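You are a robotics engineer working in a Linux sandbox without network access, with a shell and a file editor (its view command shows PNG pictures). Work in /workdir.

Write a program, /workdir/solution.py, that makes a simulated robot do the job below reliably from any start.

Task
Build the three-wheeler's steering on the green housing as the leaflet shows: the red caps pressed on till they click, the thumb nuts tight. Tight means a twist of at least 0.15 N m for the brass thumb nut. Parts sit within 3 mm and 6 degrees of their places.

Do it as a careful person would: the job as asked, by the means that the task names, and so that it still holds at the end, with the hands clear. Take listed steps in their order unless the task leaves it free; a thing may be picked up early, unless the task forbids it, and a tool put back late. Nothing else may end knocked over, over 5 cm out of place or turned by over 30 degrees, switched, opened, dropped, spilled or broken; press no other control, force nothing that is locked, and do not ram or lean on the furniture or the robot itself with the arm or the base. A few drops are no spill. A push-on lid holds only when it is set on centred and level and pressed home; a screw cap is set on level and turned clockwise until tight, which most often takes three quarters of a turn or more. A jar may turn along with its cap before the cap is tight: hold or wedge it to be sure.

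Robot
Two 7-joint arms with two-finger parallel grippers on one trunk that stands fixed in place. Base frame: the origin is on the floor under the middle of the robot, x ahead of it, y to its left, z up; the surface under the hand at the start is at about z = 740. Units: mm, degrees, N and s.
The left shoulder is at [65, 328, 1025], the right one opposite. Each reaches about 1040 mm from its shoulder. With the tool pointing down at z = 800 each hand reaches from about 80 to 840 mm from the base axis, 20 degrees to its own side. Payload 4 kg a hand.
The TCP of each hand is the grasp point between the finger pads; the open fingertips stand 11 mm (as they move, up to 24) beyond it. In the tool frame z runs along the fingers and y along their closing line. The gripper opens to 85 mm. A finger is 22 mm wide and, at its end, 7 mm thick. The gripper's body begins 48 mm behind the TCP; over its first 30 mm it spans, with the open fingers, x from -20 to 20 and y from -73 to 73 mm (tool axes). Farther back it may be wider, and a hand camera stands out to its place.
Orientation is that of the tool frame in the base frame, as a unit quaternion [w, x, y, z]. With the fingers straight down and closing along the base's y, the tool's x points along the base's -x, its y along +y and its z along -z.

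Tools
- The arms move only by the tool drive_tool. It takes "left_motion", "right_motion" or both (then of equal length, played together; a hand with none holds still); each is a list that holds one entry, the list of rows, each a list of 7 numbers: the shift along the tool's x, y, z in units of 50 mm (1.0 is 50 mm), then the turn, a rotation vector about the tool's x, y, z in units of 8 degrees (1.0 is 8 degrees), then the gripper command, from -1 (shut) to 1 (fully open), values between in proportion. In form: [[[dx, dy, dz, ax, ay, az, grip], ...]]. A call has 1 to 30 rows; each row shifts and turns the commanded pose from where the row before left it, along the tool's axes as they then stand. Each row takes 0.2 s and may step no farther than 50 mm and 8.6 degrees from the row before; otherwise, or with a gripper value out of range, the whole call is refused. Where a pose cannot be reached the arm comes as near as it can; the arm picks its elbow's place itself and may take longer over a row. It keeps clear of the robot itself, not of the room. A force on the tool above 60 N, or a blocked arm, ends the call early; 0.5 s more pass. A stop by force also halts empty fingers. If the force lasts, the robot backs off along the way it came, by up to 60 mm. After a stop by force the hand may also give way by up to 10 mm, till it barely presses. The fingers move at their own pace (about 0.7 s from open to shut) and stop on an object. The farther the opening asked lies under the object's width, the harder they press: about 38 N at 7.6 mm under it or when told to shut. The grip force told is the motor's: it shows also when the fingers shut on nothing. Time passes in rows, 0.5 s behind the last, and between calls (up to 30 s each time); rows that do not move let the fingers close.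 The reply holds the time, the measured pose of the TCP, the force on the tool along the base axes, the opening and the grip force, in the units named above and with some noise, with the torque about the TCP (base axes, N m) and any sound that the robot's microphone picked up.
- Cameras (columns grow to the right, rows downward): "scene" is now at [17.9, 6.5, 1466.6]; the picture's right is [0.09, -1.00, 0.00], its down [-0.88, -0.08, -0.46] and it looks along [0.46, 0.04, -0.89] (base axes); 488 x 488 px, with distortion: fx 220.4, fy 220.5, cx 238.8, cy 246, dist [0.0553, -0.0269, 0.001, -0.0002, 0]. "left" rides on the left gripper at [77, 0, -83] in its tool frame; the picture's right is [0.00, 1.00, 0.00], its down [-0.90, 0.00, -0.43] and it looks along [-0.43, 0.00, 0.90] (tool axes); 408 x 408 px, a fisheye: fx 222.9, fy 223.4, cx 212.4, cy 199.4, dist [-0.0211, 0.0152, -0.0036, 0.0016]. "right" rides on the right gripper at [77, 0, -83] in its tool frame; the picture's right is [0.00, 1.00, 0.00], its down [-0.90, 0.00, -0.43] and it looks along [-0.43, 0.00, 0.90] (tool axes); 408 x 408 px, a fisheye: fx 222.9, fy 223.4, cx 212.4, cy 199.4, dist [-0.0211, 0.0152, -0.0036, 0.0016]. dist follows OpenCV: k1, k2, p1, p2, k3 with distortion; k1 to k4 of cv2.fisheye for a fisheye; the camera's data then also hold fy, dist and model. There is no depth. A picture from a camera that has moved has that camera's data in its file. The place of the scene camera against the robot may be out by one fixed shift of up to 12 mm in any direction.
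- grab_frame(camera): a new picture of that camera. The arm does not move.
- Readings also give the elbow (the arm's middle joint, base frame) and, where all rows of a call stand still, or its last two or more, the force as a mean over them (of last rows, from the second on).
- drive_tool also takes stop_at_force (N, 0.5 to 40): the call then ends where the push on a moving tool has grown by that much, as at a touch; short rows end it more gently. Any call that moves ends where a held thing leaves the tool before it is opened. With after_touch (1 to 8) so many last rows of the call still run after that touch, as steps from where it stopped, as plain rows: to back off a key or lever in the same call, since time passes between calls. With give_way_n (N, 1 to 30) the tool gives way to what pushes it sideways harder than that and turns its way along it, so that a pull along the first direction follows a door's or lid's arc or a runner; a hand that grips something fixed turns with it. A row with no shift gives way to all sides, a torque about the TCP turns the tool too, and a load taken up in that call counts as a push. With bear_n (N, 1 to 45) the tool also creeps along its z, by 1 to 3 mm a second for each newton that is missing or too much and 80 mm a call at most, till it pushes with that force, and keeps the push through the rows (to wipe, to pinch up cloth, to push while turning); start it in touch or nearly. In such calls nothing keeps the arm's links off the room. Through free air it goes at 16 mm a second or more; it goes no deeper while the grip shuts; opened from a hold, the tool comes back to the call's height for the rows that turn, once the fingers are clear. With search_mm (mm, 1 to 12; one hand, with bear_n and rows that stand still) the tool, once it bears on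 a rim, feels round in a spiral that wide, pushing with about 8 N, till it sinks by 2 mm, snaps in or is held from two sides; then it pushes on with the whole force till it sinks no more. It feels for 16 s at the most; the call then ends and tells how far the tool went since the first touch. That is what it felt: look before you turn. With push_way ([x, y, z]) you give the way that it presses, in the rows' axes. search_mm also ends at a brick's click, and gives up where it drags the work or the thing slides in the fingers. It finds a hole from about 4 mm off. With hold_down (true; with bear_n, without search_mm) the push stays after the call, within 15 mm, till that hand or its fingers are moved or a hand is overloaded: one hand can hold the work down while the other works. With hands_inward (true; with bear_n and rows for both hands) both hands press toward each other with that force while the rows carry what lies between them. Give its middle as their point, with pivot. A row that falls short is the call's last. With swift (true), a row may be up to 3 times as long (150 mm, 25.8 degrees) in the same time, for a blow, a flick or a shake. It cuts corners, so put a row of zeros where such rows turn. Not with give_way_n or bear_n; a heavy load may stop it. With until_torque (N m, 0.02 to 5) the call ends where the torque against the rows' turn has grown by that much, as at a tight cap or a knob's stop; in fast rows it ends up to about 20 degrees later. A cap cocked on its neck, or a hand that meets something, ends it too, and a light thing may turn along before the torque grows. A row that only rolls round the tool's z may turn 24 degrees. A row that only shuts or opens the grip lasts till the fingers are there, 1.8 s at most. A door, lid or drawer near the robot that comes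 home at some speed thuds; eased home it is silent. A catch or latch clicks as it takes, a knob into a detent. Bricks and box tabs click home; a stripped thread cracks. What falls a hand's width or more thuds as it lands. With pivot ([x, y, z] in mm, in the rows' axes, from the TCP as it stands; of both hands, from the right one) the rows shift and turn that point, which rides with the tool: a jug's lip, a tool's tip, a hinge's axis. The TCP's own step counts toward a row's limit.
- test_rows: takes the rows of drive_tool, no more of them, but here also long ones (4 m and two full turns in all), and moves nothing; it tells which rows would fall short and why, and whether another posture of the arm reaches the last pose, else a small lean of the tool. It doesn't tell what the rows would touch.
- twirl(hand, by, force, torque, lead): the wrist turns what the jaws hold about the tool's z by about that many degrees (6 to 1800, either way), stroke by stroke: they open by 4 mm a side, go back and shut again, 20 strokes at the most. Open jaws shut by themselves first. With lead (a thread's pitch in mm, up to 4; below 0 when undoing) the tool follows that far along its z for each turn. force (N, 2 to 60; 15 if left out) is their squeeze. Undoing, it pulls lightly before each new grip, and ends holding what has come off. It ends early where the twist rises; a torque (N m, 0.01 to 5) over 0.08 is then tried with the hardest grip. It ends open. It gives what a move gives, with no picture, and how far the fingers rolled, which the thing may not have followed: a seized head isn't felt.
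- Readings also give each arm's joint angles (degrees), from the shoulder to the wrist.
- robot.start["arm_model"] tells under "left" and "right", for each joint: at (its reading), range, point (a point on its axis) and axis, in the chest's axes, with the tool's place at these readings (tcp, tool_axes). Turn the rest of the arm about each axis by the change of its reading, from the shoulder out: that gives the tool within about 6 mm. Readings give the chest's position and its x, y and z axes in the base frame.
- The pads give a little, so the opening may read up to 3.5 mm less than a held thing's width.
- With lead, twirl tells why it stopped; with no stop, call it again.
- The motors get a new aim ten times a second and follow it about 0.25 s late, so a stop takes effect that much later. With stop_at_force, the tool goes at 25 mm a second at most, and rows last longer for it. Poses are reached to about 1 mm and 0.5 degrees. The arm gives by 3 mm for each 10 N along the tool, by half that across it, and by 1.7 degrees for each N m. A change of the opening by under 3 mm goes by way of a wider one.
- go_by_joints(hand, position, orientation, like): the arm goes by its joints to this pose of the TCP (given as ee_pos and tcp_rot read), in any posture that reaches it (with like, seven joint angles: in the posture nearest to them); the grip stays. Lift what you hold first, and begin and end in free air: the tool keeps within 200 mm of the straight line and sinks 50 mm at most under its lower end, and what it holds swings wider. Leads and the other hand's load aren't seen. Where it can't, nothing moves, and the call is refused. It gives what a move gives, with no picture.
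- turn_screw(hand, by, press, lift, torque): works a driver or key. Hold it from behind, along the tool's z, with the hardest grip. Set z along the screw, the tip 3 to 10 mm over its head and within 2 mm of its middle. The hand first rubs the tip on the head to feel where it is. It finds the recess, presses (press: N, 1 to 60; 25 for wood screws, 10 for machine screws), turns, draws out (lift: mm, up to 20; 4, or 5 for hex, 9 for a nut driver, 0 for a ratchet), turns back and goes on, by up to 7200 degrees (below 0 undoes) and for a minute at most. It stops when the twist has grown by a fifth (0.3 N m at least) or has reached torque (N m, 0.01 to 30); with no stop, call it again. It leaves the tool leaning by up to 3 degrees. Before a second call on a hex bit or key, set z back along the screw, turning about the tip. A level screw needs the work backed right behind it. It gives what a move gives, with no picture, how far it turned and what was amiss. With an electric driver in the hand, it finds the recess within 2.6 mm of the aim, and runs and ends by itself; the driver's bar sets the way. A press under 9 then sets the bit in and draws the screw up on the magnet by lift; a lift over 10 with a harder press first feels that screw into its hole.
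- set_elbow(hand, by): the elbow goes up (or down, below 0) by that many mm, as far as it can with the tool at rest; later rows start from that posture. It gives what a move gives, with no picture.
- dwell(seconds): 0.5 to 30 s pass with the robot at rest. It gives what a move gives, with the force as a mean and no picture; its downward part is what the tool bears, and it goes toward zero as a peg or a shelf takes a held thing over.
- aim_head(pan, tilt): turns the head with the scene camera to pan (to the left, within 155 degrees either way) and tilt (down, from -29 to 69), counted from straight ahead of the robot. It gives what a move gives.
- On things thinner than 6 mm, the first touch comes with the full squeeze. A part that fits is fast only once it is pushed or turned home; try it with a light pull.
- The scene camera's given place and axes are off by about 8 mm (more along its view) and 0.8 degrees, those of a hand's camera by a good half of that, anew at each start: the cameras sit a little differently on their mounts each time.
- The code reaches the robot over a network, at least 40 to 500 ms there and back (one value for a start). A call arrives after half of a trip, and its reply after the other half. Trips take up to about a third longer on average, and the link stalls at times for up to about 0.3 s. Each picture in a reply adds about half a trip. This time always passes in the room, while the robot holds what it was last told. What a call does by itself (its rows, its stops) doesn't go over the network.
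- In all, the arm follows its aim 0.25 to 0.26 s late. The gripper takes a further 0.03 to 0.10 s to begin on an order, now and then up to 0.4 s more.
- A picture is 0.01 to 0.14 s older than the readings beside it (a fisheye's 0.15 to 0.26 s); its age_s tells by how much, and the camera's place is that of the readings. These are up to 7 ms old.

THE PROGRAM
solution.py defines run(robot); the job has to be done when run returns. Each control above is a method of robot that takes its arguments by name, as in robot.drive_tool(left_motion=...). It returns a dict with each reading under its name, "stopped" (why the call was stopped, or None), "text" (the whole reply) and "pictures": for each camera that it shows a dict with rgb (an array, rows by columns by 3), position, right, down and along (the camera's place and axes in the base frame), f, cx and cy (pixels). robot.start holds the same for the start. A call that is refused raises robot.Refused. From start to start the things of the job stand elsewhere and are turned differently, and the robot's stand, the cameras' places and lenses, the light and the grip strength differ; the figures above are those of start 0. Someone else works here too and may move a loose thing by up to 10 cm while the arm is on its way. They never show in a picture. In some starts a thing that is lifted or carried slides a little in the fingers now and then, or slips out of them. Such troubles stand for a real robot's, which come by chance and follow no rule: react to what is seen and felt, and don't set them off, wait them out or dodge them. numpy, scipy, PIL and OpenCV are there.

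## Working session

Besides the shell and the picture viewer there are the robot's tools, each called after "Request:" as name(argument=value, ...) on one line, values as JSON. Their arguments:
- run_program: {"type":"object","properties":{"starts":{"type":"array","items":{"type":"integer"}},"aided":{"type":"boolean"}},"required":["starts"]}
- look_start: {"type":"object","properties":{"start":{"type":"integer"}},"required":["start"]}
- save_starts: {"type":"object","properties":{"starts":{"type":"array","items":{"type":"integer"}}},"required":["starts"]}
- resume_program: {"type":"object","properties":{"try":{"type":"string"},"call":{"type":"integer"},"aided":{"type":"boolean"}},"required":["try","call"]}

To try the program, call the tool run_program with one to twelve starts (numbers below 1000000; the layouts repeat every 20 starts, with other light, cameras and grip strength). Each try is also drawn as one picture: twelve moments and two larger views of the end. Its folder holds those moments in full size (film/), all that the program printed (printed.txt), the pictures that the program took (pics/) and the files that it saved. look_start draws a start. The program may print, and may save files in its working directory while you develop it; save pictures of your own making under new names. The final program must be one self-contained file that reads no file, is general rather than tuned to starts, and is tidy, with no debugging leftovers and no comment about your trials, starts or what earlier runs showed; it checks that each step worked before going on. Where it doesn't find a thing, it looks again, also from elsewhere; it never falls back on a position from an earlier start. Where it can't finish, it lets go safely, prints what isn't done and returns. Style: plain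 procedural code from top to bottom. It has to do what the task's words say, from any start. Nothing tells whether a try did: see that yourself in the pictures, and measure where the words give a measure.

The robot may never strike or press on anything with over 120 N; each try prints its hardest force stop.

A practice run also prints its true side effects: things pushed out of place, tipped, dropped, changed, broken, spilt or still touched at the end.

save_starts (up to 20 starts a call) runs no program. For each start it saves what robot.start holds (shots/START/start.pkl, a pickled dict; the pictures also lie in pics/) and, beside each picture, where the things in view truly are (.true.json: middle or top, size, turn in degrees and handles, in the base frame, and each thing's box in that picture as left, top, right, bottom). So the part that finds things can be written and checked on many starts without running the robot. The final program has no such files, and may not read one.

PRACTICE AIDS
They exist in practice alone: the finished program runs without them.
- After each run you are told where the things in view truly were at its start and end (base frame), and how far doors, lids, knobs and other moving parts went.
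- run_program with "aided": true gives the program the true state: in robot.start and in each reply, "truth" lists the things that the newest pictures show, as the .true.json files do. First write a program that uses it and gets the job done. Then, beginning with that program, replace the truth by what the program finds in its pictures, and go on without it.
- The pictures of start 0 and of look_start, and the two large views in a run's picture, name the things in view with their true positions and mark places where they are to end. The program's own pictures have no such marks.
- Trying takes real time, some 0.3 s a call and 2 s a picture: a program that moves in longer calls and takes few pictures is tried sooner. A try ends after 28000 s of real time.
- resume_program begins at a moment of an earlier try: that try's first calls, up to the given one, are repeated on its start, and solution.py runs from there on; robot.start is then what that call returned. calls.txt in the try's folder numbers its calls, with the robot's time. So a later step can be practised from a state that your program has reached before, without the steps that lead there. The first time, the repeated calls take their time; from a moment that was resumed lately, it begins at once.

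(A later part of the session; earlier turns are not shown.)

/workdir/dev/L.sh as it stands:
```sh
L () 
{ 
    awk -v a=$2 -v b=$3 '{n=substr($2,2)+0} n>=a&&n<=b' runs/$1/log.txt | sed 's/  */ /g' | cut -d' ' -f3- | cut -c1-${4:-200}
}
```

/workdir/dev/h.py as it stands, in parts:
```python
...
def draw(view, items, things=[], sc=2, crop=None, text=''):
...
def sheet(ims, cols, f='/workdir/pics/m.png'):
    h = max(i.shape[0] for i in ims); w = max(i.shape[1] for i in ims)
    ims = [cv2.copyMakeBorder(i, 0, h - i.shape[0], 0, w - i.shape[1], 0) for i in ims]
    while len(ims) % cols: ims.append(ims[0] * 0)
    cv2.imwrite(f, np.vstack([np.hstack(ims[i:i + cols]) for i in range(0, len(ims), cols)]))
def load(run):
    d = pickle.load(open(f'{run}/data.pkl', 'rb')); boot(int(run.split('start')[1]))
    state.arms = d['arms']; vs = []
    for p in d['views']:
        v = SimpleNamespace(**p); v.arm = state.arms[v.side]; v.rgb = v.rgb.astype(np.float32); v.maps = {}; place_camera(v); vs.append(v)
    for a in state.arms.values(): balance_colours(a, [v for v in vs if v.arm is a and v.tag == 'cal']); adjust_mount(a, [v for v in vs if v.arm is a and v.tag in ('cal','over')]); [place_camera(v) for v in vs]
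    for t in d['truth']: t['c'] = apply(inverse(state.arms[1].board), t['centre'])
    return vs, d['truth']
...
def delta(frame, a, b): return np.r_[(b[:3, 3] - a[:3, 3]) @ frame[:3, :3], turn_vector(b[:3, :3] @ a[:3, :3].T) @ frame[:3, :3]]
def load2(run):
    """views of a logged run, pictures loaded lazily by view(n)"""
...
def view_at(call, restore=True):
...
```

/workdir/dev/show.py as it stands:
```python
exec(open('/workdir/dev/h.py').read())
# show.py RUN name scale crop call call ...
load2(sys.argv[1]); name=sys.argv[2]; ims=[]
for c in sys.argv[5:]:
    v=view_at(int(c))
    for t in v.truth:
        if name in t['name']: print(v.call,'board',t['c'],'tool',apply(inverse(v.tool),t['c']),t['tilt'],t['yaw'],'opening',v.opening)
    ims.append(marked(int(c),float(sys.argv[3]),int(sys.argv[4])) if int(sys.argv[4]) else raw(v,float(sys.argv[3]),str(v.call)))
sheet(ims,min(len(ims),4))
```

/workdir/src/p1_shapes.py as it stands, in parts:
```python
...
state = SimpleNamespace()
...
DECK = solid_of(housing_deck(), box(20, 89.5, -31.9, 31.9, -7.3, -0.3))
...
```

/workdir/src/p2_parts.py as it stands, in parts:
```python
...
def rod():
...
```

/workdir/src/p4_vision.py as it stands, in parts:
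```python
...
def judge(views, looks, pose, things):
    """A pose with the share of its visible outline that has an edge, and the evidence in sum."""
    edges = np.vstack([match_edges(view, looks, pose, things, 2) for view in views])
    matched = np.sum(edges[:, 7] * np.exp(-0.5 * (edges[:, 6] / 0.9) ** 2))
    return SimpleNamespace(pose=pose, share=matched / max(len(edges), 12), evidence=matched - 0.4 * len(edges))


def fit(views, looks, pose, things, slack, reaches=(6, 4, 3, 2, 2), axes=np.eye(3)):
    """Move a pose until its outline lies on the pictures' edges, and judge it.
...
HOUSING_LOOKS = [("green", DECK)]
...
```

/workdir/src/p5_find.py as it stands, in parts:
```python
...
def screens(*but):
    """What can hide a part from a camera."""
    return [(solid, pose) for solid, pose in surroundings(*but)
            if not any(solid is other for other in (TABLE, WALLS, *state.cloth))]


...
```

```bash
cd /workdir && source dev/L.sh; L 015_start0 562 600 220; export OMP_NUM_THREADS=1; python3 dev/show.py 015_start0 nut 2 0 576 587 589 591
```

```text
#562 housing 0.87 341.04 [-0. -0.2 0. 0. 0. 0.3]
#562 sits 0.87 359.21 [ 0.2 -0.1 0.2 0.1 0.4 -0.2]
#562 ? plate [ 0.2 -0.3 32.9] tilt 0 [-0. 0. 1.] truth [ 1. -0.2 33.2] err [-0.8 -0. -0.3] tilt 0 yaw -90.00
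#562 checkpoint 11
#562 ===== nut 32.00
#568 examined nut [-70.1 314.3 -22.8] True
#568 ? nut [-69.3 315.2 -25.7] tilt 0 [-0. -0. 1.] truth [-69. 315. -25.8] err [-0.3 0.3 0.1] tilt 0 yaw 90.00
#568 MOVE left 24 cost 0.00 stand 0 tool [-0. -0. -1.] rest None
#570 recheck 0.89 29.60 [ 0.2 -0.4 0. ]
#574 gripped 24.80 24 [-0.1 -0.1 -0.3]
#576 hold 0.93 29.30 [-0.1 -0.2 -0.1 0. -0.9 -0. ] slid 0.95 31.15 [ 0.1 -0.2 -0.3 0. -1.6 -0. ]
#576 intool nut [-0. -0.4 18.7] err [-0. 0.2 0.5] tilt 1 1
#577 ! drive_tool [] stopped in row 7 (left hand): the held thing left the tool; the commanded pose is now the measured one
#577 TRAVEL FAILED [-0.1 32.1 86.7] [-0. -0. -1.] 270.29 28.58 [ 25. 37.8 -24.6 79.4 16. 66.2 104.5] [-15.3 47.8 -0. 64.6 -0.9 68.3 119.5]
#577 LOST
#579 ===== nut 32.00
#591 examined nut [-55.5 340. -35. ] True
#591 examined nut [-57.1 292.3 5. ] True
#591 ? nut [-55.6 340.3 -37.5] tilt 0 [-0. -0. 1.] truth [-56. 339.9 -33.8] err [ 0.4 0.4 -3.7] tilt 180 yaw -146.00
#591 NO PLAN
#591 ===== nut 32.00
#597 examined nut [-55.6 340.3 -35.5] True
#597 ? nut [-55.5 340.3 -37.6] tilt 0 [-0. -0. 1.] truth [-56. 339.9 -33.8] err [ 0.4 0.4 -3.7] tilt 180 yaw -146.00
#597 NO PLAN
#597 ===== nut 32.00
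576 board [-69.03 314.97   0.18] tool [-0.01 -0.39 18.7 ] 1 90.0 opening 24.8
576 board [ -70.98 -315.02  -25.82] tool [ 613.84 -142.05   45.28] 0 90.0 opening 24.8
587 board [-55.96 339.93 -33.82] tool [ 5.62 -0.76 64.92] 180 -146.0 opening 85.0
587 board [ -70.98 -315.02  -25.82] tool [-534.77  363.83  130.58] 0 90.0 opening 85.0
589 board [-55.96 339.93 -33.82] tool [ 5.86 -1.32 64.39] 180 -146.0 opening 85.0
589 board [ -70.98 -315.02  -25.82] tool [ -5.77 653.61  50.69] 0 90.0 opening 85.0
591 board [-55.96 339.93 -33.82] tool [ 5.34  0.12 63.45] 180 -146.0 opening 85.0
591 board [ -70.98 -315.02  -25.82] tool [529.09 386.32 -12.72] 0 90.0 opening 85.0
```

View /workdir/pics/m.png

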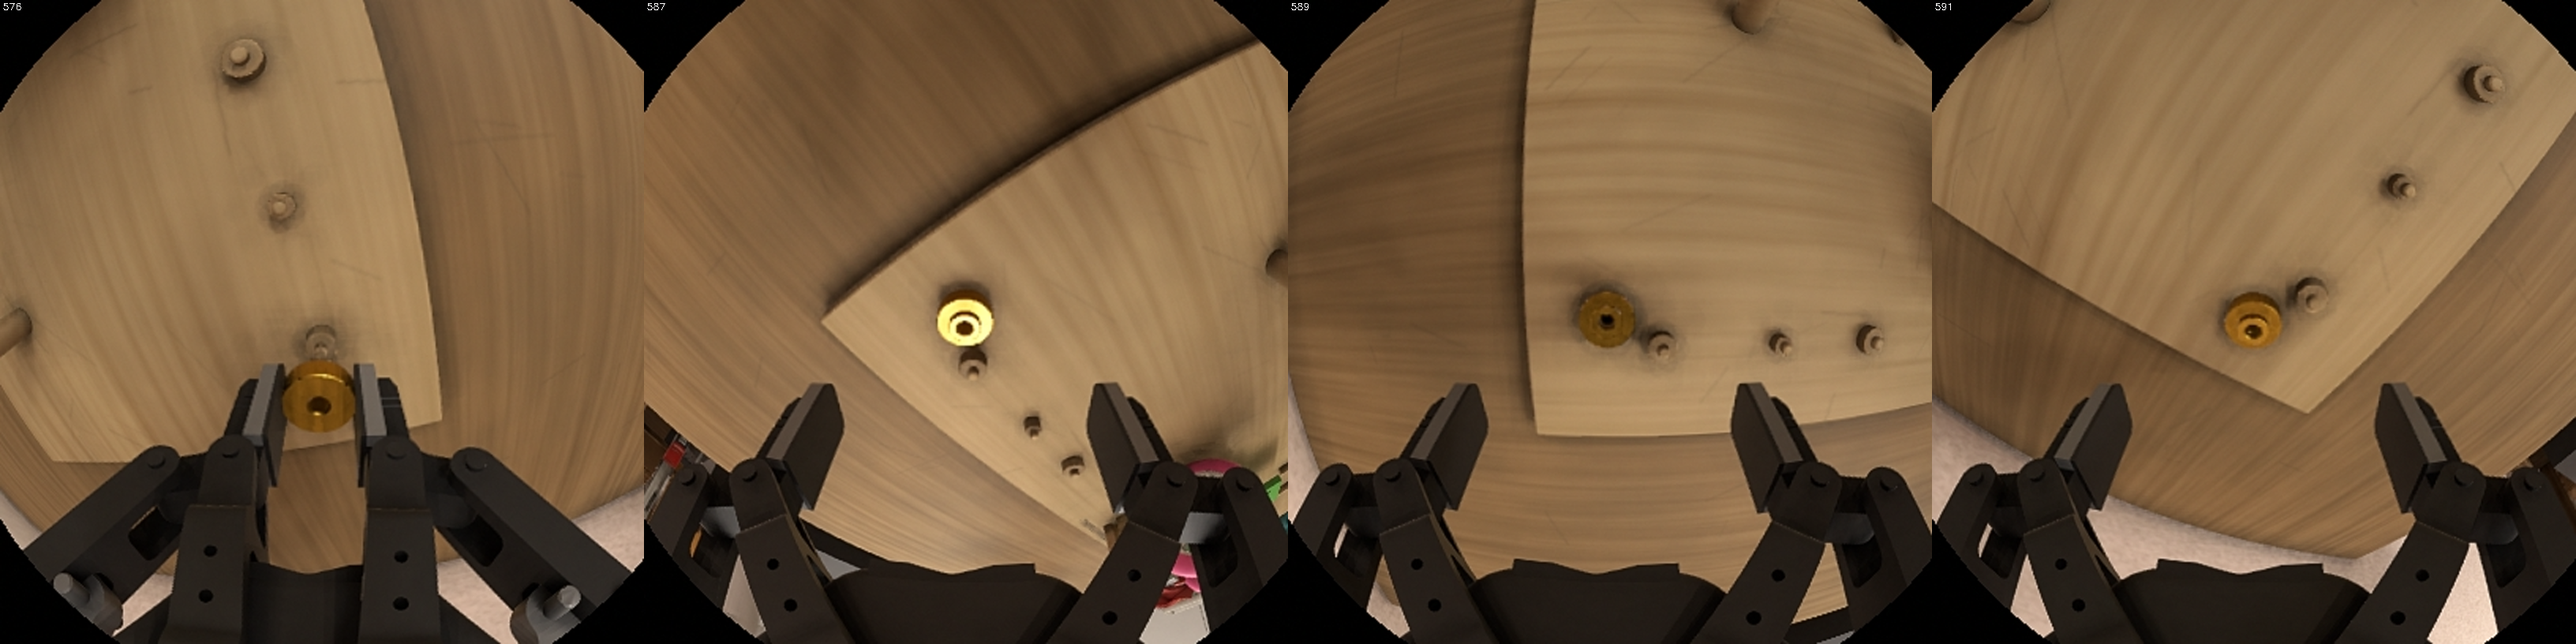

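```bash
cd /workdir && source dev/L.sh; L 015_start4 160 204 200; export OMP_NUM_THREADS=1; python3 dev/show.py 015_start4 bush 4 110 187 189 191 194 196 198 200 202 >/dev/null
```

```text
#162 examined bush [-70.6 195.3 -29.9] True
#162 ? bush [-70. 195.3 -30. ] tilt 0 [ 0. -0. 1.] truth [-69.8 195.2 -30. ] err [-0.1 0.1 -0. ] tilt 0 yaw -90.00
#162 MOVE left 20.50 cost 0.34 stand 0 tool [ 0. -0. -1.] rest None
#164 elbow -19.30 1.42
#165 recheck 0.90 22.53 [0.5 0.5 0. ]
#169 gripped 20.40 20.50 [-0.2 0.1 -0.1]
#171 hold 0.80 15.70 [ 0.7 -0.1 0. 0. -0.6 -0. ] slid 0.81 15.48 [ 0.1 -0.1 0.9 0. -2.3 -0. ]
#171 intool bush [ 1.1 -0.4 17.3] err [-0.3 0.3 -0.1] tilt 1 0
#173 housing 0.91 156.89 [ 0. 0.2 0. 0. 0. -0. ]
#173 hold 0.76 13.87 [ 0.1 -0. -0. -0. -0.2 0. ] slid 0.77 14.27 [-0.1 -0. 0.3 -0.1 -0.8 0. ]
#173 intool bush [ 1.1 0.2 16.7] err [-0.2 -0.4 0.5] tilt 0 1
#179 lowered [-0.4 -0.1 40.7 -0.1 0. -0.2] [-0.1, -0.1, 0.3] True
#180 searched [ 0.7 0.6 5. 0.3 -0.3 2.5]
#185 elbow 20.90 4.87
#190 elbow -12.00 6.16
#191 housing 0.81 334.51 [ 0.2 1.2 0. 0. 0. -0.4]
#191 sits 0.86 47.77 [-0.1 -0.3 2.8 1.4 1.2 -0.6]
#191 ===== bush 68.00
#199 elbow 17.10 5.65
#202 examined bush [ 0.5 69. 4.8] False
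```

View /workdir/pics/m.png

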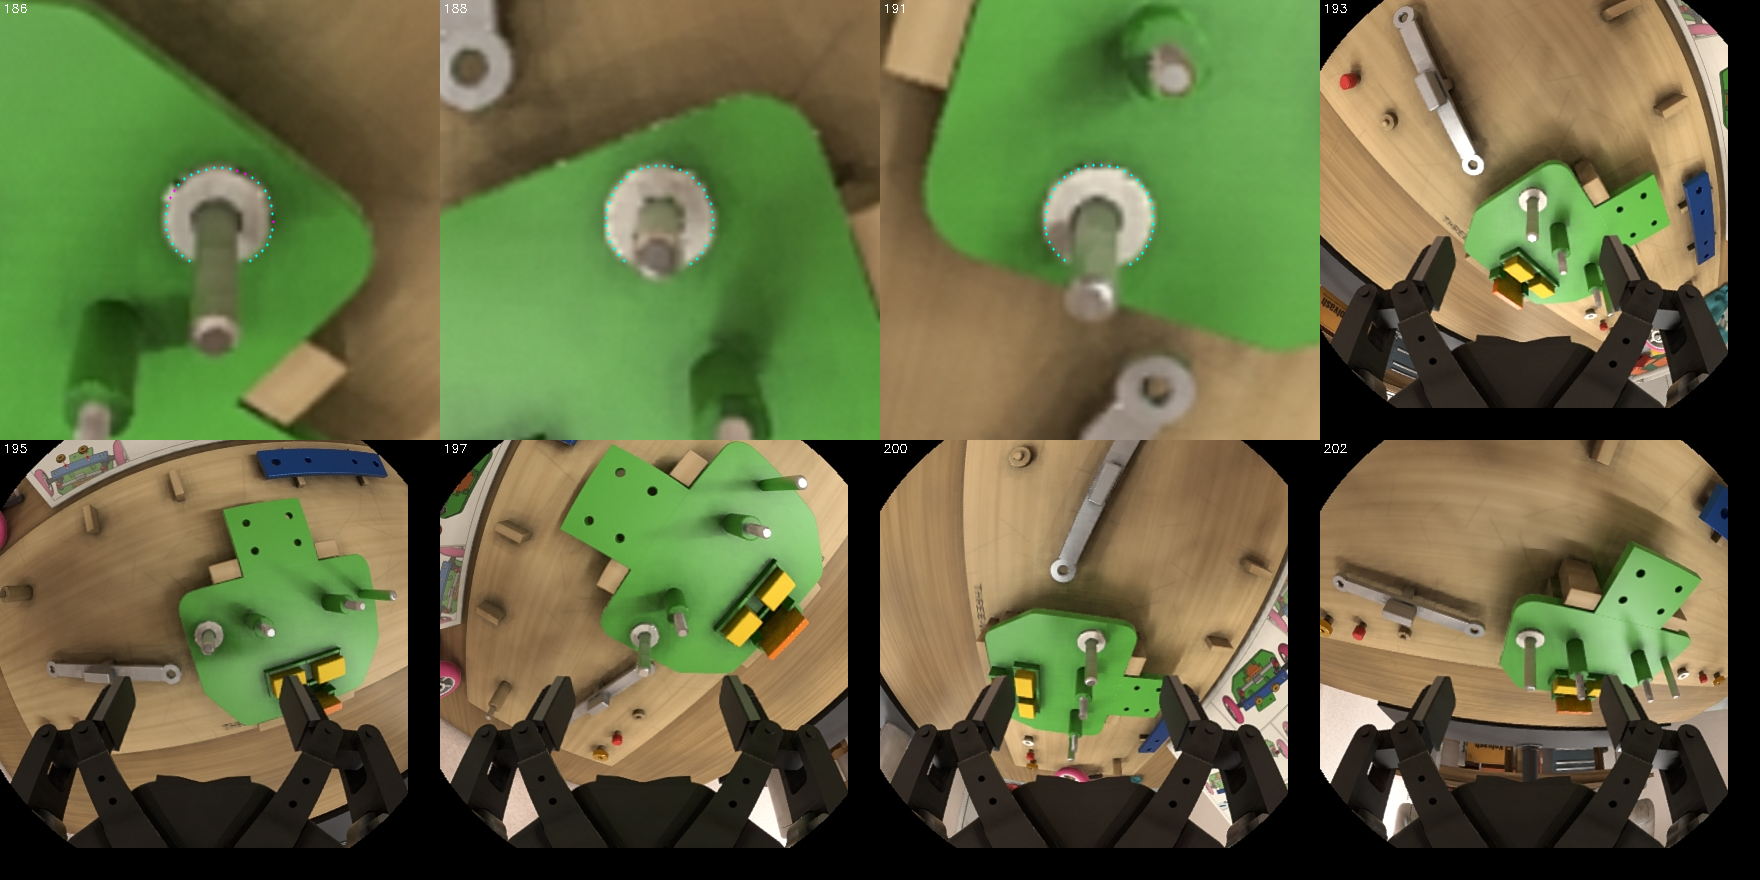

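```bash
cd /workdir && export OMP_NUM_THREADS=1; cat > dev/d1.py <<'E'
exec(open('/workdir/dev/h.py').read())
load2('015_start4')
for p in D['views']:
    if 160<p['call']<203:
        f=D['files'][p['pic']-1]; j=json.load(open(f[:-4]+'.json'))
        v=view_at(p['call'])
        h=fit([v],HOUSING_LOOKS,state.housing,[t for t in screens() if t[0] is not DECK],[5,5,5,0,0,3])
        print(p['call'], (np.array(j['position'])-p['raw_tool'][:3,3])@p['axes'], j.get('age_s'), h.share, delta(np.eye(4),np.eye(4),h.pose), [t['c'] for t in v.truth if 'bush' in t['name']][:1])
E
python3 dev/d1.py; grep -h elbow runs/015*/log.txt | awk '{print $4,$5}' | sort -k2 -n | awk '{a[NR]=$0} END{print NR; for(i=1;i<=NR;i+=int(NR/15)) print a[i]; print a[NR]}'; sed -n 183,192p runs/015_start4/calls.txt | cut -c1-200
```

```text
162 [   0.41  -34.39 -107.58] 0.22 0.9773646808143389 [-0.62  0.87 -0.51  0.    0.    0.14] [array([-69.84, 195.21, -29.97])]
165 [  -0.21  -34.39 -107.36] 0.205 0.9859539846020003 [-1.49  1.36  1.05  0.    0.   -0.09] [array([-69.84, 195.21, -29.97])]
171 [  -0.23  -34.52 -107.3 ] 0.203 0.9903335828750587 [-0.98  0.99 -0.17  0.    0.   -0.14] [array([-70.84, 195.21,  -3.97])]
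173 [  -0.06  -34.16 -107.39] 0.216 0.9267395121007236 [ 0.05  0.31 -0.38  0.    0.   -0.05] [array([ 0.01, 68.12, 57.03])]
186 [   0.03  -34.15 -107.6 ] 0.198 0.945950767097188 [-0.09  0.61  0.08  0.    0.   -0.59] [array([ 1.01, 69.12,  2.03])]
188 [  -0.06  -33.37 -107.31] 0.209 0.8928012397205136 [ 0.08  0.97  0.35  0.    0.   -0.52] [array([ 1.01, 69.12,  2.03])]
191 [   0.    -34.2  -107.25] 0.214 0.898225062518755 [ 0.26  1.87 -0.08  0.    0.   -0.38] [array([ 1.01, 69.12,  2.03])]
193 [   0.36  -33.74 -107.25] 0.191 0.9364423734803203 [-0.11  1.26 -0.01  0.    0.   -0.55] [array([ 1.01, 69.12,  2.03])]
195 [   0.46  -33.86 -107.23] 0.2 0.8290866855903356 [-0.01  1.21  0.48  0.    0.   -0.48] [array([ 1.01, 69.12,  2.03])]
197 [   0.02  -34.45 -107.59] 0.218 0.9385930666240868 [ 0.08  1.49 -0.27  0.    0.   -0.53] [array([ 1.01, 69.12,  2.03])]
200 [   0.28  -33.87 -107.14] 0.19 0.9505476645222707 [-0.16  1.11 -0.04  0.    0.   -0.51] [array([ 1.01, 69.12,  2.03])]
202 [   0.04  -34.37 -107.26] 0.199 0.9238820576189786 [ 0.14  1.18  0.31  0.    0.   -0.53] [array([ 1.01, 69.12,  2.03])]
417
-28.20 0.00
-17.60 0.24
-15.40 0.37
32.90 0.50
26.40 0.67
-12.70 0.82
21.20 0.90
-6.60 1.04
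-22.20 1.19
-17.90 1.41
-9.40 1.66
-12.40 1.86
20.60 2.09
16.20 2.53
23.80 2.97
16.60 5.28
23.80 7.72
183 345.2 s drive_tool
184 347.1 s drive_tool
185 348.6 s set_elbow
186 348.6 s grab_frame
187 351.6 s drive_tool
188 351.7 s grab_frame
189 358.1 s drive_tool
190 359.6 s set_elbow
191 359.6 s grab_frame
192 364.2 s drive_tool
```

```bash
cd /workdir && source dev/L.sh; L 015_start2 483 740 170 | grep -v elbow | head -70
```

```text
#490 examined rod [-23.4 409. -42.7] True
#490 examined rod [-11.8 430.8 -45.8] True
#490 ? rod [-25.7 399.7 -41.9] tilt 95 [ 1. -0. -0.1] truth [-25.5 400.2 -42.4] err [-0.2 -0.4 0.5] tilt 90 yaw -12.00
#490 MOVE left 28 cost 11.69 stand 0 tool [-0. -0.1 -1. ] rest ([-221.1 89.5 -43.2] [1. 0. 0.2])
#492 recheck 0.34 -11.94 [0.2 0.3 0. ]
#492 ===== rod 0.00
#514 examined rod [-23.7 409.3 -42.6] True
#514 examined rod [-23.6 409.3 -42.7] True
#514 ? rod [-25.5 400. -42.1] tilt 91 [ 1. -0. -0.] truth [-25.5 400.2 -42.4] err [-0.1 -0.2 0.2] tilt 90 yaw -12.00
#514 MOVE left 28 cost 11.68 stand 0 tool [-0. -0. -1.] rest ([-221.1 89.5 -43.2] [1. 0. 0.2])
#516 recheck 0.37 -6.27 [-0. 0.1 0. ]
#516 ===== rod 0.00
#538 examined rod [-23.9 409.3 -43. ] True
#538 examined rod [-23.4 409.6 -42.4] True
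#538 ? rod [-25.5 399.6 -41.5] tilt 95 [ 1. -0. -0.1] truth [-25.5 400.2 -42.4] err [-0. -0.5 0.9] tilt 90 yaw -12.00
#538 MOVE left 28 cost 11.69 stand 0 tool [-0. -0.1 -1. ] rest ([-221.1 89.5 -43.2] [1. 0. 0.2])
#540 recheck 0.36 -8.99 [0.2 0.5 0. ]
#540 ===== rod 0.00
#551 examined rod [-23.4 409.2 -42.3] True
#551 ? rod [-25.8 400.1 -41.9] tilt 92 [ 1. -0. -0.] truth [-25.5 400.2 -42.4] err [-0.4 -0. 0.5] tilt 90 yaw -12.00
#551 MOVE left 28 cost 11.68 stand 0 tool [-0. -0. -1.] rest ([-221.1 89.5 -43.2] [1. 0. 0.2])
#553 recheck 0.42 3.93 [ 0.6 -0. 0. ]
#565 gripped 27.90 28 [ 0.3 0. -0.6]
#567 hold 0.36 -6.64 [ 0.3 -0.3 0.1 -0.3 -2.4 -0.2] slid 0.35 -7.05 [ -1.3 -0.2 0. -0.4 -15. -0. ]
#567 intool rod [-15.6 -0.3 23.7] err [ 0.4 0.3 -0.2] tilt 92 90
#570 set down [-221.4 87. -40.7] 2.00
#572 ===== rod 0.00
#595 examined rod [-216. 98.8 -42.2] True
#595 examined rod [-215.3 97.6 -37.6] True
#595 ? rod [-220.9 90.7 -39.8] tilt 106 [ 1. -0. -0.3] truth [-221. 90.5 -42.4] err [0.2 0.2 2.6] tilt 90 yaw -30.00
#595 MOVE left 28 cost 11.81 stand 0 tool [-0.1 -0.2 -1. ] rest ([-221.1 89.5 -43.2] [1. 0. 0.2])
#597 recheck 0.37 -7.45 [1. 1.3 0. ]
#597 ===== rod 0.00
#619 examined rod [-216. 99. -42.5] True
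#619 examined rod [-216.1 98.9 -42.5] True
#619 ? rod [-221.1 90. -41.7] tilt 100 [ 1. 0. -0.2] truth [-221. 90.5 -42.4] err [-0. -0.5 0.7] tilt 90 yaw -30.00
#619 MOVE left 28 cost 11.73 stand 0 tool [-0.1 -0.2 -1. ] rest ([-221.1 89.5 -43.2] [1. 0. 0.2])
#621 recheck 0.40 -0.72 [0.1 0.3 0. ]
#631 gripped 27.80 28 [-0.2 -0.6 0.7]
#633 hold 0.28 -17.54 [-0. -0.2 0.3 -0.3 -2.8 -0.3] slid 0.33 -10.02 [ -1.2 -0.1 -0.1 1. -14.2 0.8]
#633 intool rod [-14.4 0. 22.5] err [-0.3 -0. -0.3] tilt 100 91
#635 set down [-220.2 88.5 -38.3] 4.67
#637 ===== rod 0.00
#659 examined rod [-215.6 97.9 -43.1] True
#659 examined rod [-214.1 99. -35.3] True
#659 ? rod [-220.3 89.9 -39.6] tilt 106 [ 1. -0. -0.3] truth [-220. 89.5 -42.4] err [-0.2 0.4 2.7] tilt 90 yaw -31.00
#659 MOVE left 28 cost 11.81 stand 0 tool [-0.1 -0.2 -1. ] rest ([-221.1 89.5 -43.2] [1. 0. 0.2])
#661 recheck 0.37 -5.94 [1. 1.4 0. ]
#661 ===== rod 0.00
#683 examined rod [-215.2 98. -42.3] True
#683 examined rod [-215.3 98. -42.4] True
#683 ? rod [-220.6 89.7 -42. ] tilt 94 [ 1. -0. -0.1] truth [-220. 89.5 -42.4] err [-0.5 0.2 0.4] tilt 90 yaw -31.00
#683 MOVE left 28 cost 9.35 stand 0 tool [-0.4 -0.6 -0.7] rest None
#686 recheck 0.47 17.08 [ 0.3 -0.1 0. ]
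#695 gripped 27.80 28 [-0.1 0. -0.5]
#697 hold 0.60 44.27 [ 0.3 -0.1 0. -0.4 1.7 -0.2] slid 0.63 50.82 [-1. -0.1 5.5 -3.1 15.2 -2.3]
#697 intool rod [ 0.7 0. 32. ] err [-0.8 -0.2 6.1] tilt 109 90
#697 REPLAN (8.48 False)
#701 set down [ 15.8 481.4 -43. ] 0.09
#703 ===== rod 0.00
#714 examined rod [ 15.8 469.2 -40. ] True
#714 ? rod [ 15.6 468.2 -42.6] tilt 106 [ 1. -0. -0.3] truth [ 15.6 468.1 -41.4] err [ 0. 0.1 -1.2] tilt 106 yaw 179.00
#714 MOVE left 28 cost 12.00 stand 0 tool [ 0. 0.3 -1. ] rest ([-221.1 89.5 -43.2] [1. 0. 0.2])
#716 recheck 0.56 32.36 [0.5 1.2 0. ]
#720 gripped 27.90 28 [-0.1 0.3 -0.4]
#722 hold 0.67 38.78 [-0.2 -0.3 -0.3 -0.4 -1. -0.2] slid 0.67 39.79 [-0.2 -0.2 -0.3 -0.4 -1. -0.2]
#722 intool rod [-14.7 -0.8 22. ] err [-0.3 0.5 1.2] tilt 107 106
#725 set down [-222.6 90.2 -41.7] 1.45
#727 ===== rod 0.00
#734 examined rod [-216.5 100.7 -38.7] True
```

```bash
cd /workdir && export OMP_NUM_THREADS=1; cat > dev/d2.py <<'E'
exec(open('/workdir/dev/h.py').read())
load2('015_start2')
v=view_at(516); rod=state.parts[7]; pose=rod.pose; ims=[]
for c in (506,508,510,512,514,516):
    v=view_at(c,False)
    ims.append(draw(v,[(rod.looks,pose)],screens(rod),sc=2.8,crop=260,text=f'{v.call} {judge([v],rod.looks,pose,screens(rod)).share:.2f}'))
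sheet(ims,3)
E
python3 dev/d2.py
```

```text
(no output)
```

View /workdir/pics/m.png

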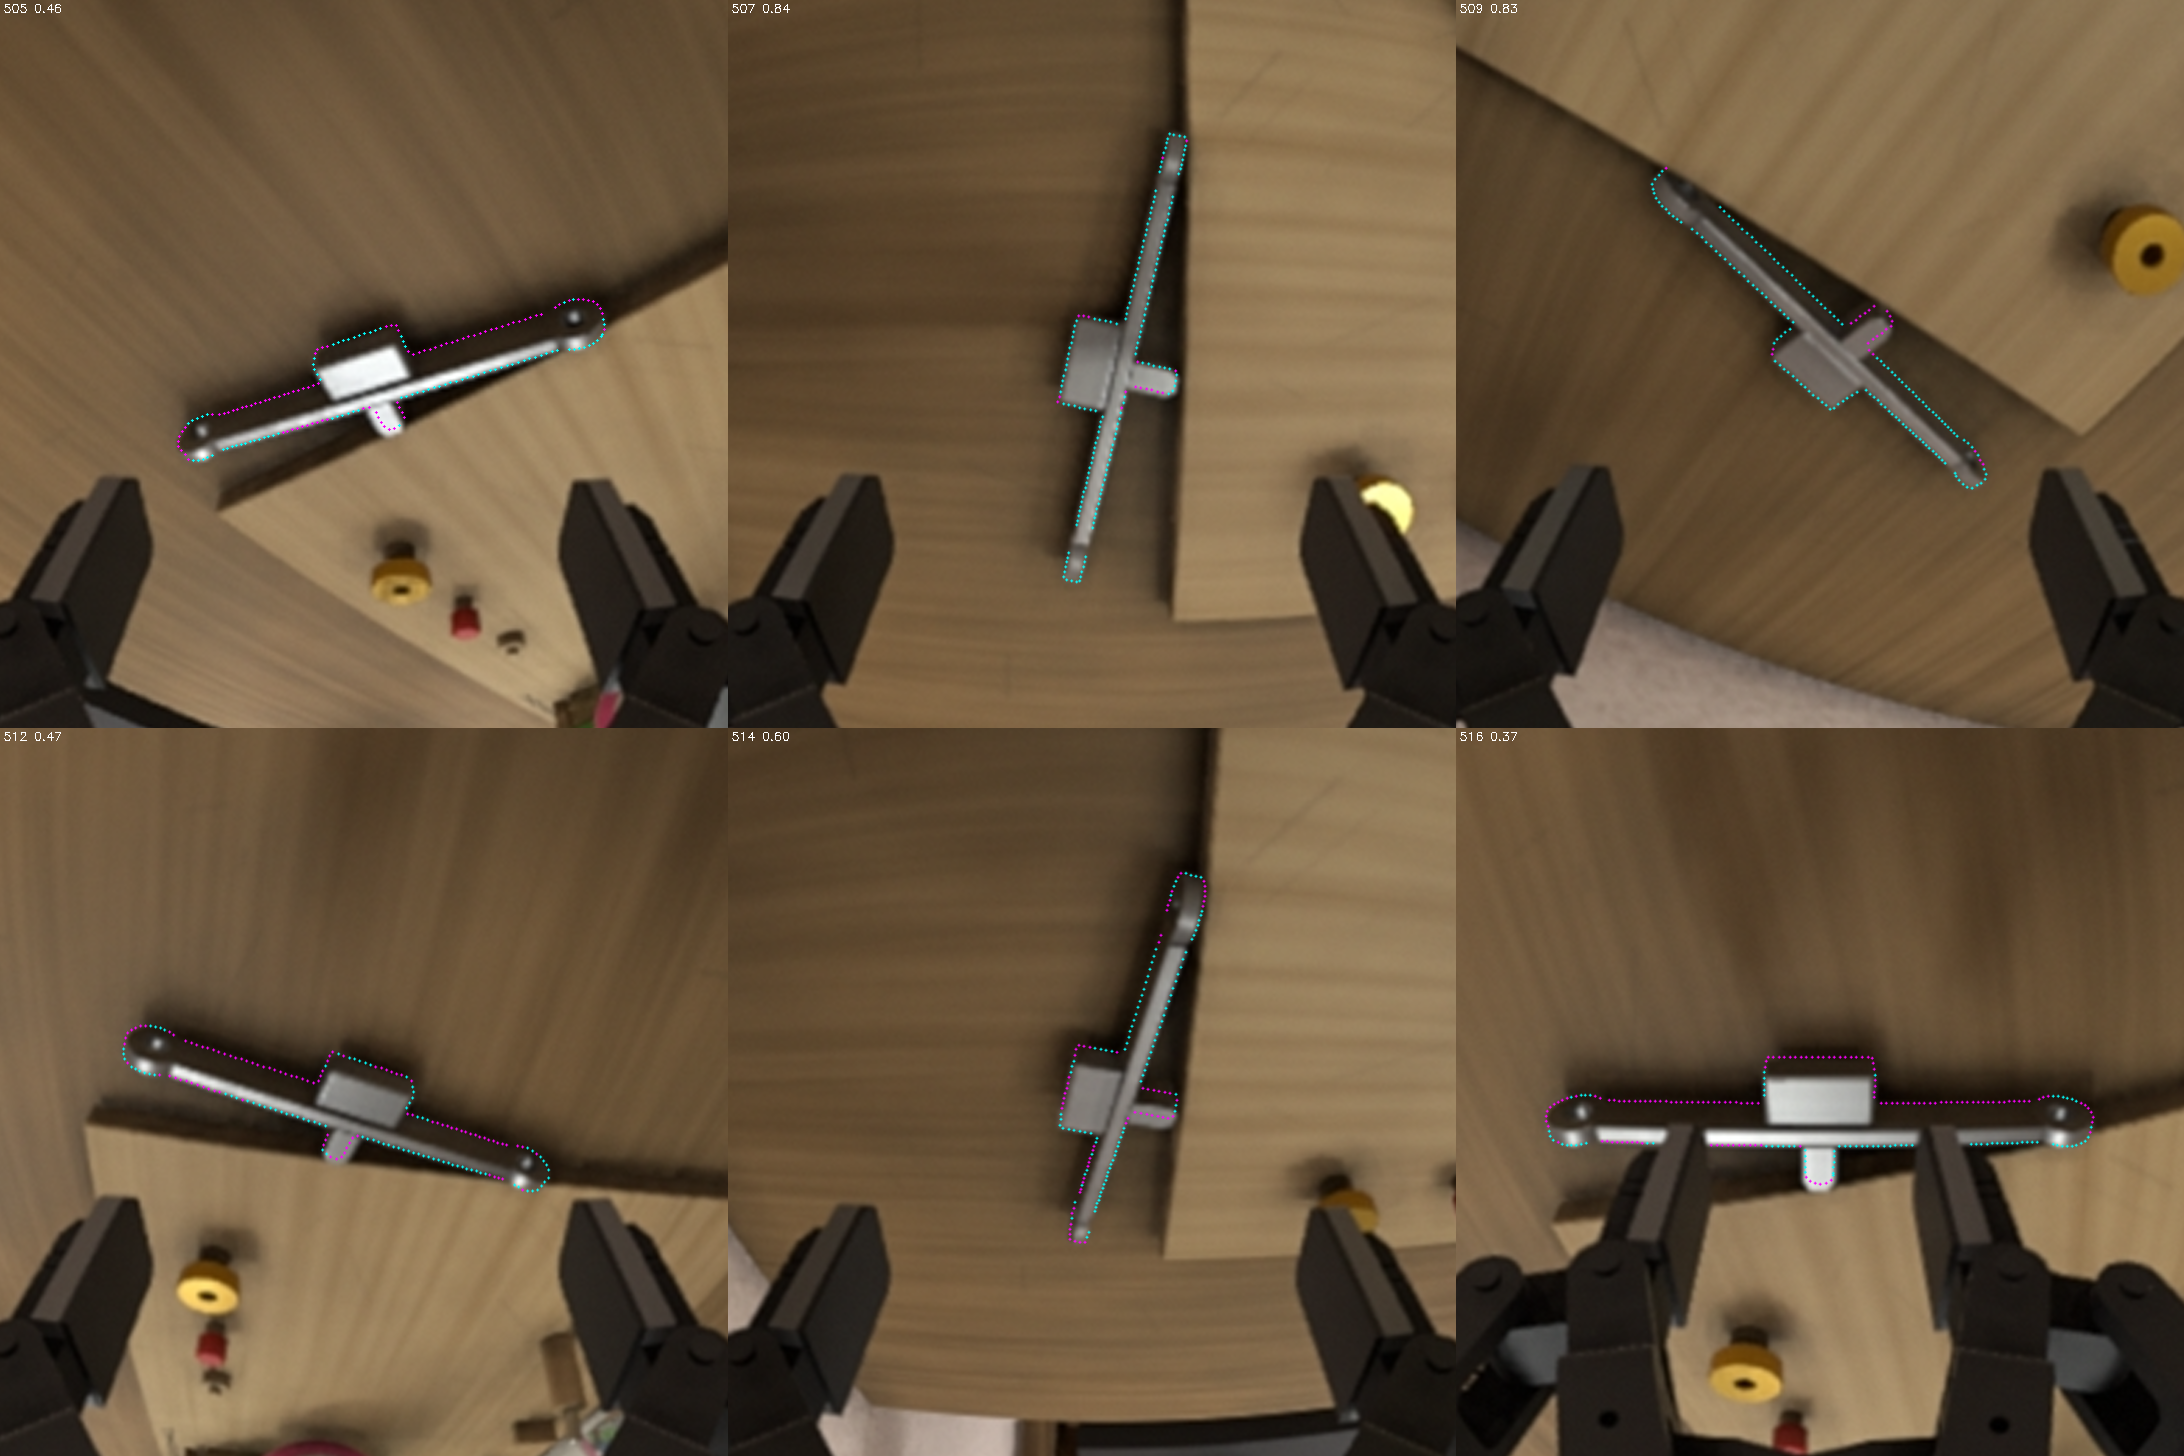

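```bash
cd /workdir && source dev/L.sh; echo S9; L 015_start9 216 222 190; L 015_start9 254 262 190; L 015_start9 460 476 170| grep -v elbow; echo S2; L 015_start2 50 58 170;  L 015_start2 330 400 150 | grep -v -e elbow -e housing; echo S7;  L 015_start7 250 312 150 | grep -v -e elbow -e housing; echo S5; L 015_start5 232 242 150
```

```text
S9
#220 TRAVEL FAILED [ 11.2 507. 77.8] [-0.3 0. -0.9] 106.09 12.65 [ 4.2 59.2 7.6 29.2 4.2 117.8 23.6] [ 9.5 57.2 0. 50. 4.3 92.8 11.7]
#255 elbow 32.90 0.50
#256 examined knuckle [-214.4 299.3 -8.8] True
#256 ? knuckle [-193.4 294.8 -20.1] tilt 125 [-0.6 0.6 -0.6] truth [-192.8 294.6 -19.8] err [-0.6 0.2 -0.4] tilt 125 yaw -15.00
#256 MOVE left 24 cost 7.83 stand 0 tool [-0.6 -0.6 -0.6] rest ([-183.7 283. -43.4] [-0.6 0.6 0.6])
#257 ! drive_tool [] stopped in row 29 (left hand): the arm was blocked; the commanded pose is now the measured one
#257 TRAVEL FAILED [-169.7 342.1 36. ] [-0.6 -0.6 -0.6] 26.02 1.89 [ 21.5 54.9 -16. 84.6 -16.4 86. 105.7] [ 13.3 57. 0. 84.6 -25.5 88.5 116. ]
#261 recheck 0.76 96.81 [-0.9 -0.3 0. ]
#460 housing 0.90 301.31 [ 0.2 0.3 0. 0. 0. -0.2]
#460 sits 0.82 41.00 [-0.3 -0.7 0.1 1.2 -0.1 0.4]
#460 ? cap [-50.4 -68.2 29.1] tilt 1 [0. 0. 1.] truth [-50.1 -67.7 29.5] err [-0.3 -0.4 -0.3] tilt 2 yaw 115.00
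#460 checkpoint 10
#460 ===== plate 0.00
#466 examined plate [ 140. -105.2 -27.1] True
#466 ? plate [ 128.4 -104.9 -37. ] tilt 90 [ 1. -0. 0.] truth [ 139.9 -104.8 -25.5] err [-11.5 -0.1 -11.4] tilt 0 yaw -90.00
#466 NO PLAN
#466 ===== plate 0.00
#472 examined plate [ 128.4 -104.9 -37. ] True
#472 ? plate [ 139.7 -105.2 -25.9] tilt 0 [ 0. -0. 1.] truth [ 139.9 -104.8 -25.5] err [-0.1 -0.4 -0.4] tilt 0 yaw -90.00
#472 MOVE right 32 cost 0.00 stand 0 tool [ 0. -0. -1.] rest None
#474 recheck 0.96 155.70 [0.3 0.3 0. ]
S2
#50 examined reflector [-166.2 -50.8 -37.5] True
#50 ? reflector [-166.3 -51.1 -38. ] tilt 0 [ 0. -0. 1.] truth [-166.2 -51. -38. ] err [-0. -0.1 -0. ] tilt 0 yaw -177.00
#50 MOVE left 40 cost 0.00 stand 0 tool [ 0. 0. -1.] rest None
#53 recheck 0.95 42.79 [0. 0.8 0. ]
#55 gripped 56.30 40 [-1.8 -1.2 -2.5]
#57 ===== reflector 0.00
#337 examined knuckle [ 36.7 471.6 -10.6] True
#337 examined knuckle [ 86.7 481.9 -10.3] True
#337 ? knuckle [ 56.2 475.5 -22.5] tilt 90 [-0.8 0.6 -0. ] truth [ 56.7 476. -22.4] err [-0.4 -0.5 -0.2] tilt 90 yaw 12.00
#337 MOVE left 24 cost 8.51 stand 36 tool [-0.1 -0. -1. ] rest ([-183.7 183. -43.4] [-0.6 0.6 0.6])
#339 recheck 0.97 134.79 [ 0.1 -0. 0. ]
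#348 ! drive_tool [] stopped in row 1 (left hand): the held thing left the tool; the commanded pose is now the measured one
#348 gripped 0.10 24 [ -0.1 -1.7 -14.7]
#350 ===== knuckle 68.00
#362 examined knuckle [-18.5 462.4 -10.4] True
#362 examined knuckle [ 36.4 471.5 -10.4] True
#362 ? knuckle [ 0.9 466.4 -22.5] tilt 90 [-0.8 0.6 0. ] truth [ 1.6 466.1 -22.4] err [-0.8 0.3 -0.2] tilt 90 yaw 12.00
#362 MOVE left 24 cost 7.82 stand 24 tool [-0.3 -0. -1. ] rest ([-183.7 183. -43.4] [-0.6 0.6 0.6])
#364 recheck 0.92 126.17 [ 0.4 -0.1 0. ]
#376 gripped 26.30 24 [ 0.7 -0.1 -0.9]
#378 hold 0.08 -80.33 [-0.3 0.3 1.2 -0.9 -0.3 1.6] slid 0.41 2.10 [ -3.6 14.1 29.9 -15.3 -7. 0.4]
#378 intool knuckle [-1.7 -8.1 61. ] err [-1.8 -3.2 0.6] tilt 83 90
#378 REPLAN (5.65 False)
#381 set down [-182.5 182.1 -41.4] 1.99
#383 ===== knuckle 68.00
#389 examined knuckle [-213.8 199. -7.1] True
#389 ? knuckle [-192.6 188. -19.8] tilt 54 [-0.6 0.6 0.6] truth [-191.9 187.5 -19.4] err [-0.7 0.5 -0.4] tilt 55 yaw -7.00
#389 MOVE left 24 cost 1.08 stand 0 tool [-0.6 -0.4 -0.7] rest None
#391 recheck 0.70 64.38 [-0.2 -1. 0. ]
#400 gripped 24.10 24 [ 0. -0.4 0.4]
S7
#258 examined knuckle [ 57.6 446.3 -9.1] True
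#258 ? knuckle [ 44.9 459.6 -22. ] tilt 37 [0.1 0.6 0.8] truth [ 44.6 459.8 -21.6] err [ 0.3 -0.2 -0.4] tilt 36 yaw 145.00
#258 MOVE left 24 cost 2.56 stand 36 tool [ 0. 0.1 -1. ] rest None
#260 recheck 0.98 113.69 [-0.4 -0.1 0. ]
#269 gripped 29.10 24 [ 0.1 0.7 -0.9]
#271 ===== knuckle 68.00
#297 examined knuckle [ 97.8 419.7 -8.5] True
#297 examined knuckle [ 58.2 446.1 -8. ] True
#297 ? knuckle [ 84.6 433.6 -21.5] tilt 35 [0. 0.6 0.8] truth [ 84.5 433.7 -21.6] err [ 0.1 -0.1 0.1] tilt 35 yaw 144.00
#297 MOVE left 24 cost 1.74 stand 24 tool [ 0.3 0.1 -1. ] rest None
#299 recheck 0.76 81.03 [0.2 0.3 0. ]
#308 gripped 23.80 24 [ 0.4 -0.1 -0.8]
#310 hold 0.91 112.74 [-3.4 0.7 0.2 -1.2 2.4 -0.4] slid 0.91 112.48 [-3.3 0.7 0.1 -1.2 2.3 -0.3]
#310 intool knuckle [-7.6 24.5 44. ] err [-0. -0.6 0.7] tilt 10 10
#310 REPLAN (0.15 True)
#312 hold 0.76 79.12 [-0.3 -0.2 0.2 0.5 0.3 -0.1] slid 0.77 80.90 [-0.2 -0.2 0.1 0.5 0.8 -0.1]
#312 intool knuckle [-7.8 24.4 44.5] err [-0.2 -0.7 0.3] tilt 1 1
S5
#232 recheck 0.90 103.92 [-0. -0.3 0. ]
#239 gripped 28.20 24 [ 0.1 -0.9 0.2]
#241 ===== knuckle 68.00
```

```bash
cd /workdir && source dev/L.sh; L 015_start2 57 66 150 | grep '?'; L 015_start2 289 326 150 | grep -v -e elbow -e housing; grep -h -A3 'MOVE.*stand [1-9]' runs/01[45]*/log.txt | grep -e MOVE -e gripped | sed 's/  */ /g' | cut -d' ' -f3- | cut -c1-70 | paste - - ; export OMP_NUM_THREADS=1; python3 dev/show.py 015_start2 knuckle 1.5 0 53 339 364 378 >/dev/null
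```

```text
#64 ? reflector [-166.2 -51.1 -38. ] tilt 0 [0. 0. 1.] truth [-166.2 -51. -38. ] err [-0. -0.1 -0. ] tilt 0 yaw -177.00
#289 examined knuckle [140.4 483.4 -12. ] True
#289 ? knuckle [160.2 482.7 -22.7] tilt 90 [-0.8 0.6 0. ] truth [160.7 482.8 -22.4] err [-0.4 -0.1 -0.3] tilt 90 yaw -2.00
#289 MOVE left 24 cost 10.44 stand 48 tool [ 0.2 0.3 -1. ] rest ([-183.7 283. -43.4] [-0.6 0.6 0.6])
#291 recheck 0.91 127.38 [0.3 0.1 0. ]
#302 gripped 0.00 24 [ -5.4 -6.3 -13.8]
#304 ===== knuckle 68.00
#316 examined knuckle [ 86.9 482. -10.7] True
#316 examined knuckle [140. 483.6 -10.5] True
#316 ? knuckle [106.5 486.1 -22.5] tilt 90 [-0.8 0.6 0. ] truth [106.7 485.9 -22.4] err [-0.2 0.1 -0.1] tilt 90 yaw 12.00
#316 MOVE left 24 cost 9.66 stand 48 tool [ 0.1 0. -1. ] rest ([-183.7 183. -43.4] [-0.6 0.6 0.6])
#318 recheck 0.95 130.29 [0.2 0. 0. ]
#323 gripped 0.00 24 [ -0.7 -5.7 -12.7]
#325 ===== knuckle 68.00
#301 MOVE right 24 cost 1.25 stand 12 tool [ 0.4 0.1 -0.9] rest None	#311 gripped 24.10 24 [0.3 0.1 0.3]
#230 MOVE left 24 cost 2.60 stand 36 tool [ 0.1 0.4 -0.9] rest None	#241 MOVE left 24 cost 2.60 stand 36 tool [ 0.1 0.4 -0.9] rest None
#252 MOVE left 24 cost 2.60 stand 36 tool [ 0.1 0.4 -0.9] rest None	#263 MOVE left 24 cost 2.60 stand 36 tool [ 0.1 0.4 -0.9] rest None
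#274 MOVE left 24 cost 2.60 stand 36 tool [ 0.1 0.4 -0.9] rest None	#285 MOVE left 24 cost 2.59 stand 36 tool [ 0.1 0.4 -0.9] rest None
#296 MOVE left 24 cost 2.61 stand 36 tool [ 0.1 0.4 -0.9] rest None	#307 MOVE left 24 cost 2.59 stand 36 tool [ 0.1 0.4 -0.9] rest None
#318 MOVE left 24 cost 2.59 stand 36 tool [ 0.1 0.4 -0.9] rest None	#329 MOVE left 24 cost 2.59 stand 36 tool [ 0.1 0.4 -0.9] rest None
#236 MOVE left 24 cost 1.39 stand 24 tool [-0.2 0. -1. ] rest None	#242 gripped 24.10 24 [0.9 1. 0.2]
#276 MOVE right 24 cost 1.35 stand 12 tool [ 0.1 0.2 -1. ] rest None	#286 gripped 24.00 24 [-0.5 0.8 -0.5]
#234 MOVE left 24 cost 14.41 stand 12 tool [-0.4 0.1 -0.9] rest ([-251	#243 gripped 26.30 24 [-0.2 0. -0.1]
#270 MOVE left 24 cost 1.36 stand 12 tool [ 0.4 0.3 -0.9] rest None	#286 MOVE left 24 cost 1.34 stand 12 tool [ 0.4 0.3 -0.9] rest None
#305 MOVE left 24 cost 1.34 stand 12 tool [ 0.4 0.3 -0.9] rest None	#324 MOVE left 24 cost 1.34 stand 12 tool [ 0.4 0.3 -0.9] rest None
#343 MOVE left 24 cost 1.34 stand 12 tool [ 0.4 0.3 -0.9] rest None	#362 MOVE left 24 cost 1.34 stand 12 tool [ 0.4 0.3 -0.9] rest None
#381 MOVE left 24 cost 1.33 stand 12 tool [ 0.3 0.3 -0.9] rest None	#400 MOVE left 24 cost 1.34 stand 12 tool [ 0.4 0.3 -0.9] rest None
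#419 MOVE left 24 cost 1.34 stand 12 tool [ 0.4 0.3 -0.9] rest None	#271 MOVE right 24 cost 1.24 stand 12 tool [ 0.4 0.1 -0.9] rest None
#278 gripped 23.90 24 [-0.3 -0.2 -0.6]	#343 MOVE right 24 cost 8.65 stand 24 tool [ 0.4 -0.1 -0.9] rest ([-17
#355 gripped 27.90 24 [ 1. 0. -1.1]	#372 MOVE right 24 cost 8.41 stand 12 tool [ 0.4 -0.3 -0.9] rest ([-17
#379 gripped 26.20 24 [ 0.1 0.9 -0.9]	#430 MOVE left 24 cost 1.12 stand 12 tool [-0.1 -0.4 -0.9] rest None
#442 gripped 24.00 24 [ 0.3 -0.3 -0.8]	#272 MOVE left 24 cost 1.37 stand 12 tool [ 0.2 0.4 -0.9] rest None
#285 gripped 24.00 24 [ 1.1 -0.4 0.8]	#336 MOVE right 24 cost 1.56 stand 24 tool [ 0.2 0. -1. ] rest None
#347 gripped 27.00 24 [-0.2 -0.5 -1.8]	#286 MOVE right 24 cost 18.36 stand 12 tool [ 0.5 0.3 -0.8] rest ([-17
#297 gripped 26.70 24 [-0.5 0.1 -1.9]	#289 MOVE right 24 cost 1.39 stand 24 tool [-0.2 -0. -1. ] rest None
#297 gripped 24.10 24 [-0.2 -0.9 0.1]	#289 MOVE left 24 cost 10.44 stand 48 tool [ 0.2 0.3 -1. ] rest ([-183
#302 gripped 0.00 24 [ -5.4 -6.3 -13.8]	#316 MOVE left 24 cost 9.66 stand 48 tool [ 0.1 0. -1. ] rest ([-183.7
#323 gripped 0.00 24 [ -0.7 -5.7 -12.7]	#337 MOVE left 24 cost 8.51 stand 36 tool [-0.1 -0. -1. ] rest ([-183.
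#348 gripped 0.10 24 [ -0.1 -1.7 -14.7]	#362 MOVE left 24 cost 7.82 stand 24 tool [-0.3 -0. -1. ] rest ([-183.
#376 gripped 26.30 24 [ 0.7 -0.1 -0.9]	#435 MOVE right 24 cost 1.33 stand 12 tool [ 0.4 -0. -0.9] rest None
#447 gripped 23.90 24 [ 0.4 -0.8 0.6]	#624 MOVE left 24 cost 8.38 stand 48 tool [ 0.2 0.1 -1. ] rest ([-186.
#636 gripped 0.00 24 [-0.3 0.5 -1.1]	#229 MOVE left 24 cost 1.84 stand 24 tool [-0. -0.2 -1. ] rest None
#239 gripped 28.20 24 [ 0.1 -0.9 0.2]	#254 MOVE left 24 cost 1.64 stand 24 tool [ 0.2 -0.3 -0.9] rest None
#262 gripped 23.80 24 [-0.5 0.8 -0.5]	#258 MOVE left 24 cost 2.56 stand 36 tool [ 0. 0.1 -1. ] rest None
#269 gripped 29.10 24 [ 0.1 0.7 -0.9]	#297 MOVE left 24 cost 1.74 stand 24 tool [ 0.3 0.1 -1. ] rest None
#308 gripped 23.80 24 [ 0.4 -0.1 -0.8]	#227 MOVE left 24 cost 14.41 stand 12 tool [-0.4 0.1 -0.9] rest ([-174
#240 gripped 26.80 24 [-0.6 -0.7 -0.3]	#318 MOVE right 24 cost 1.64 stand 24 tool [-0.1 -0.3 -0.9] rest None
#327 gripped 24.00 24 [0.1 0.3 0.9]	
```

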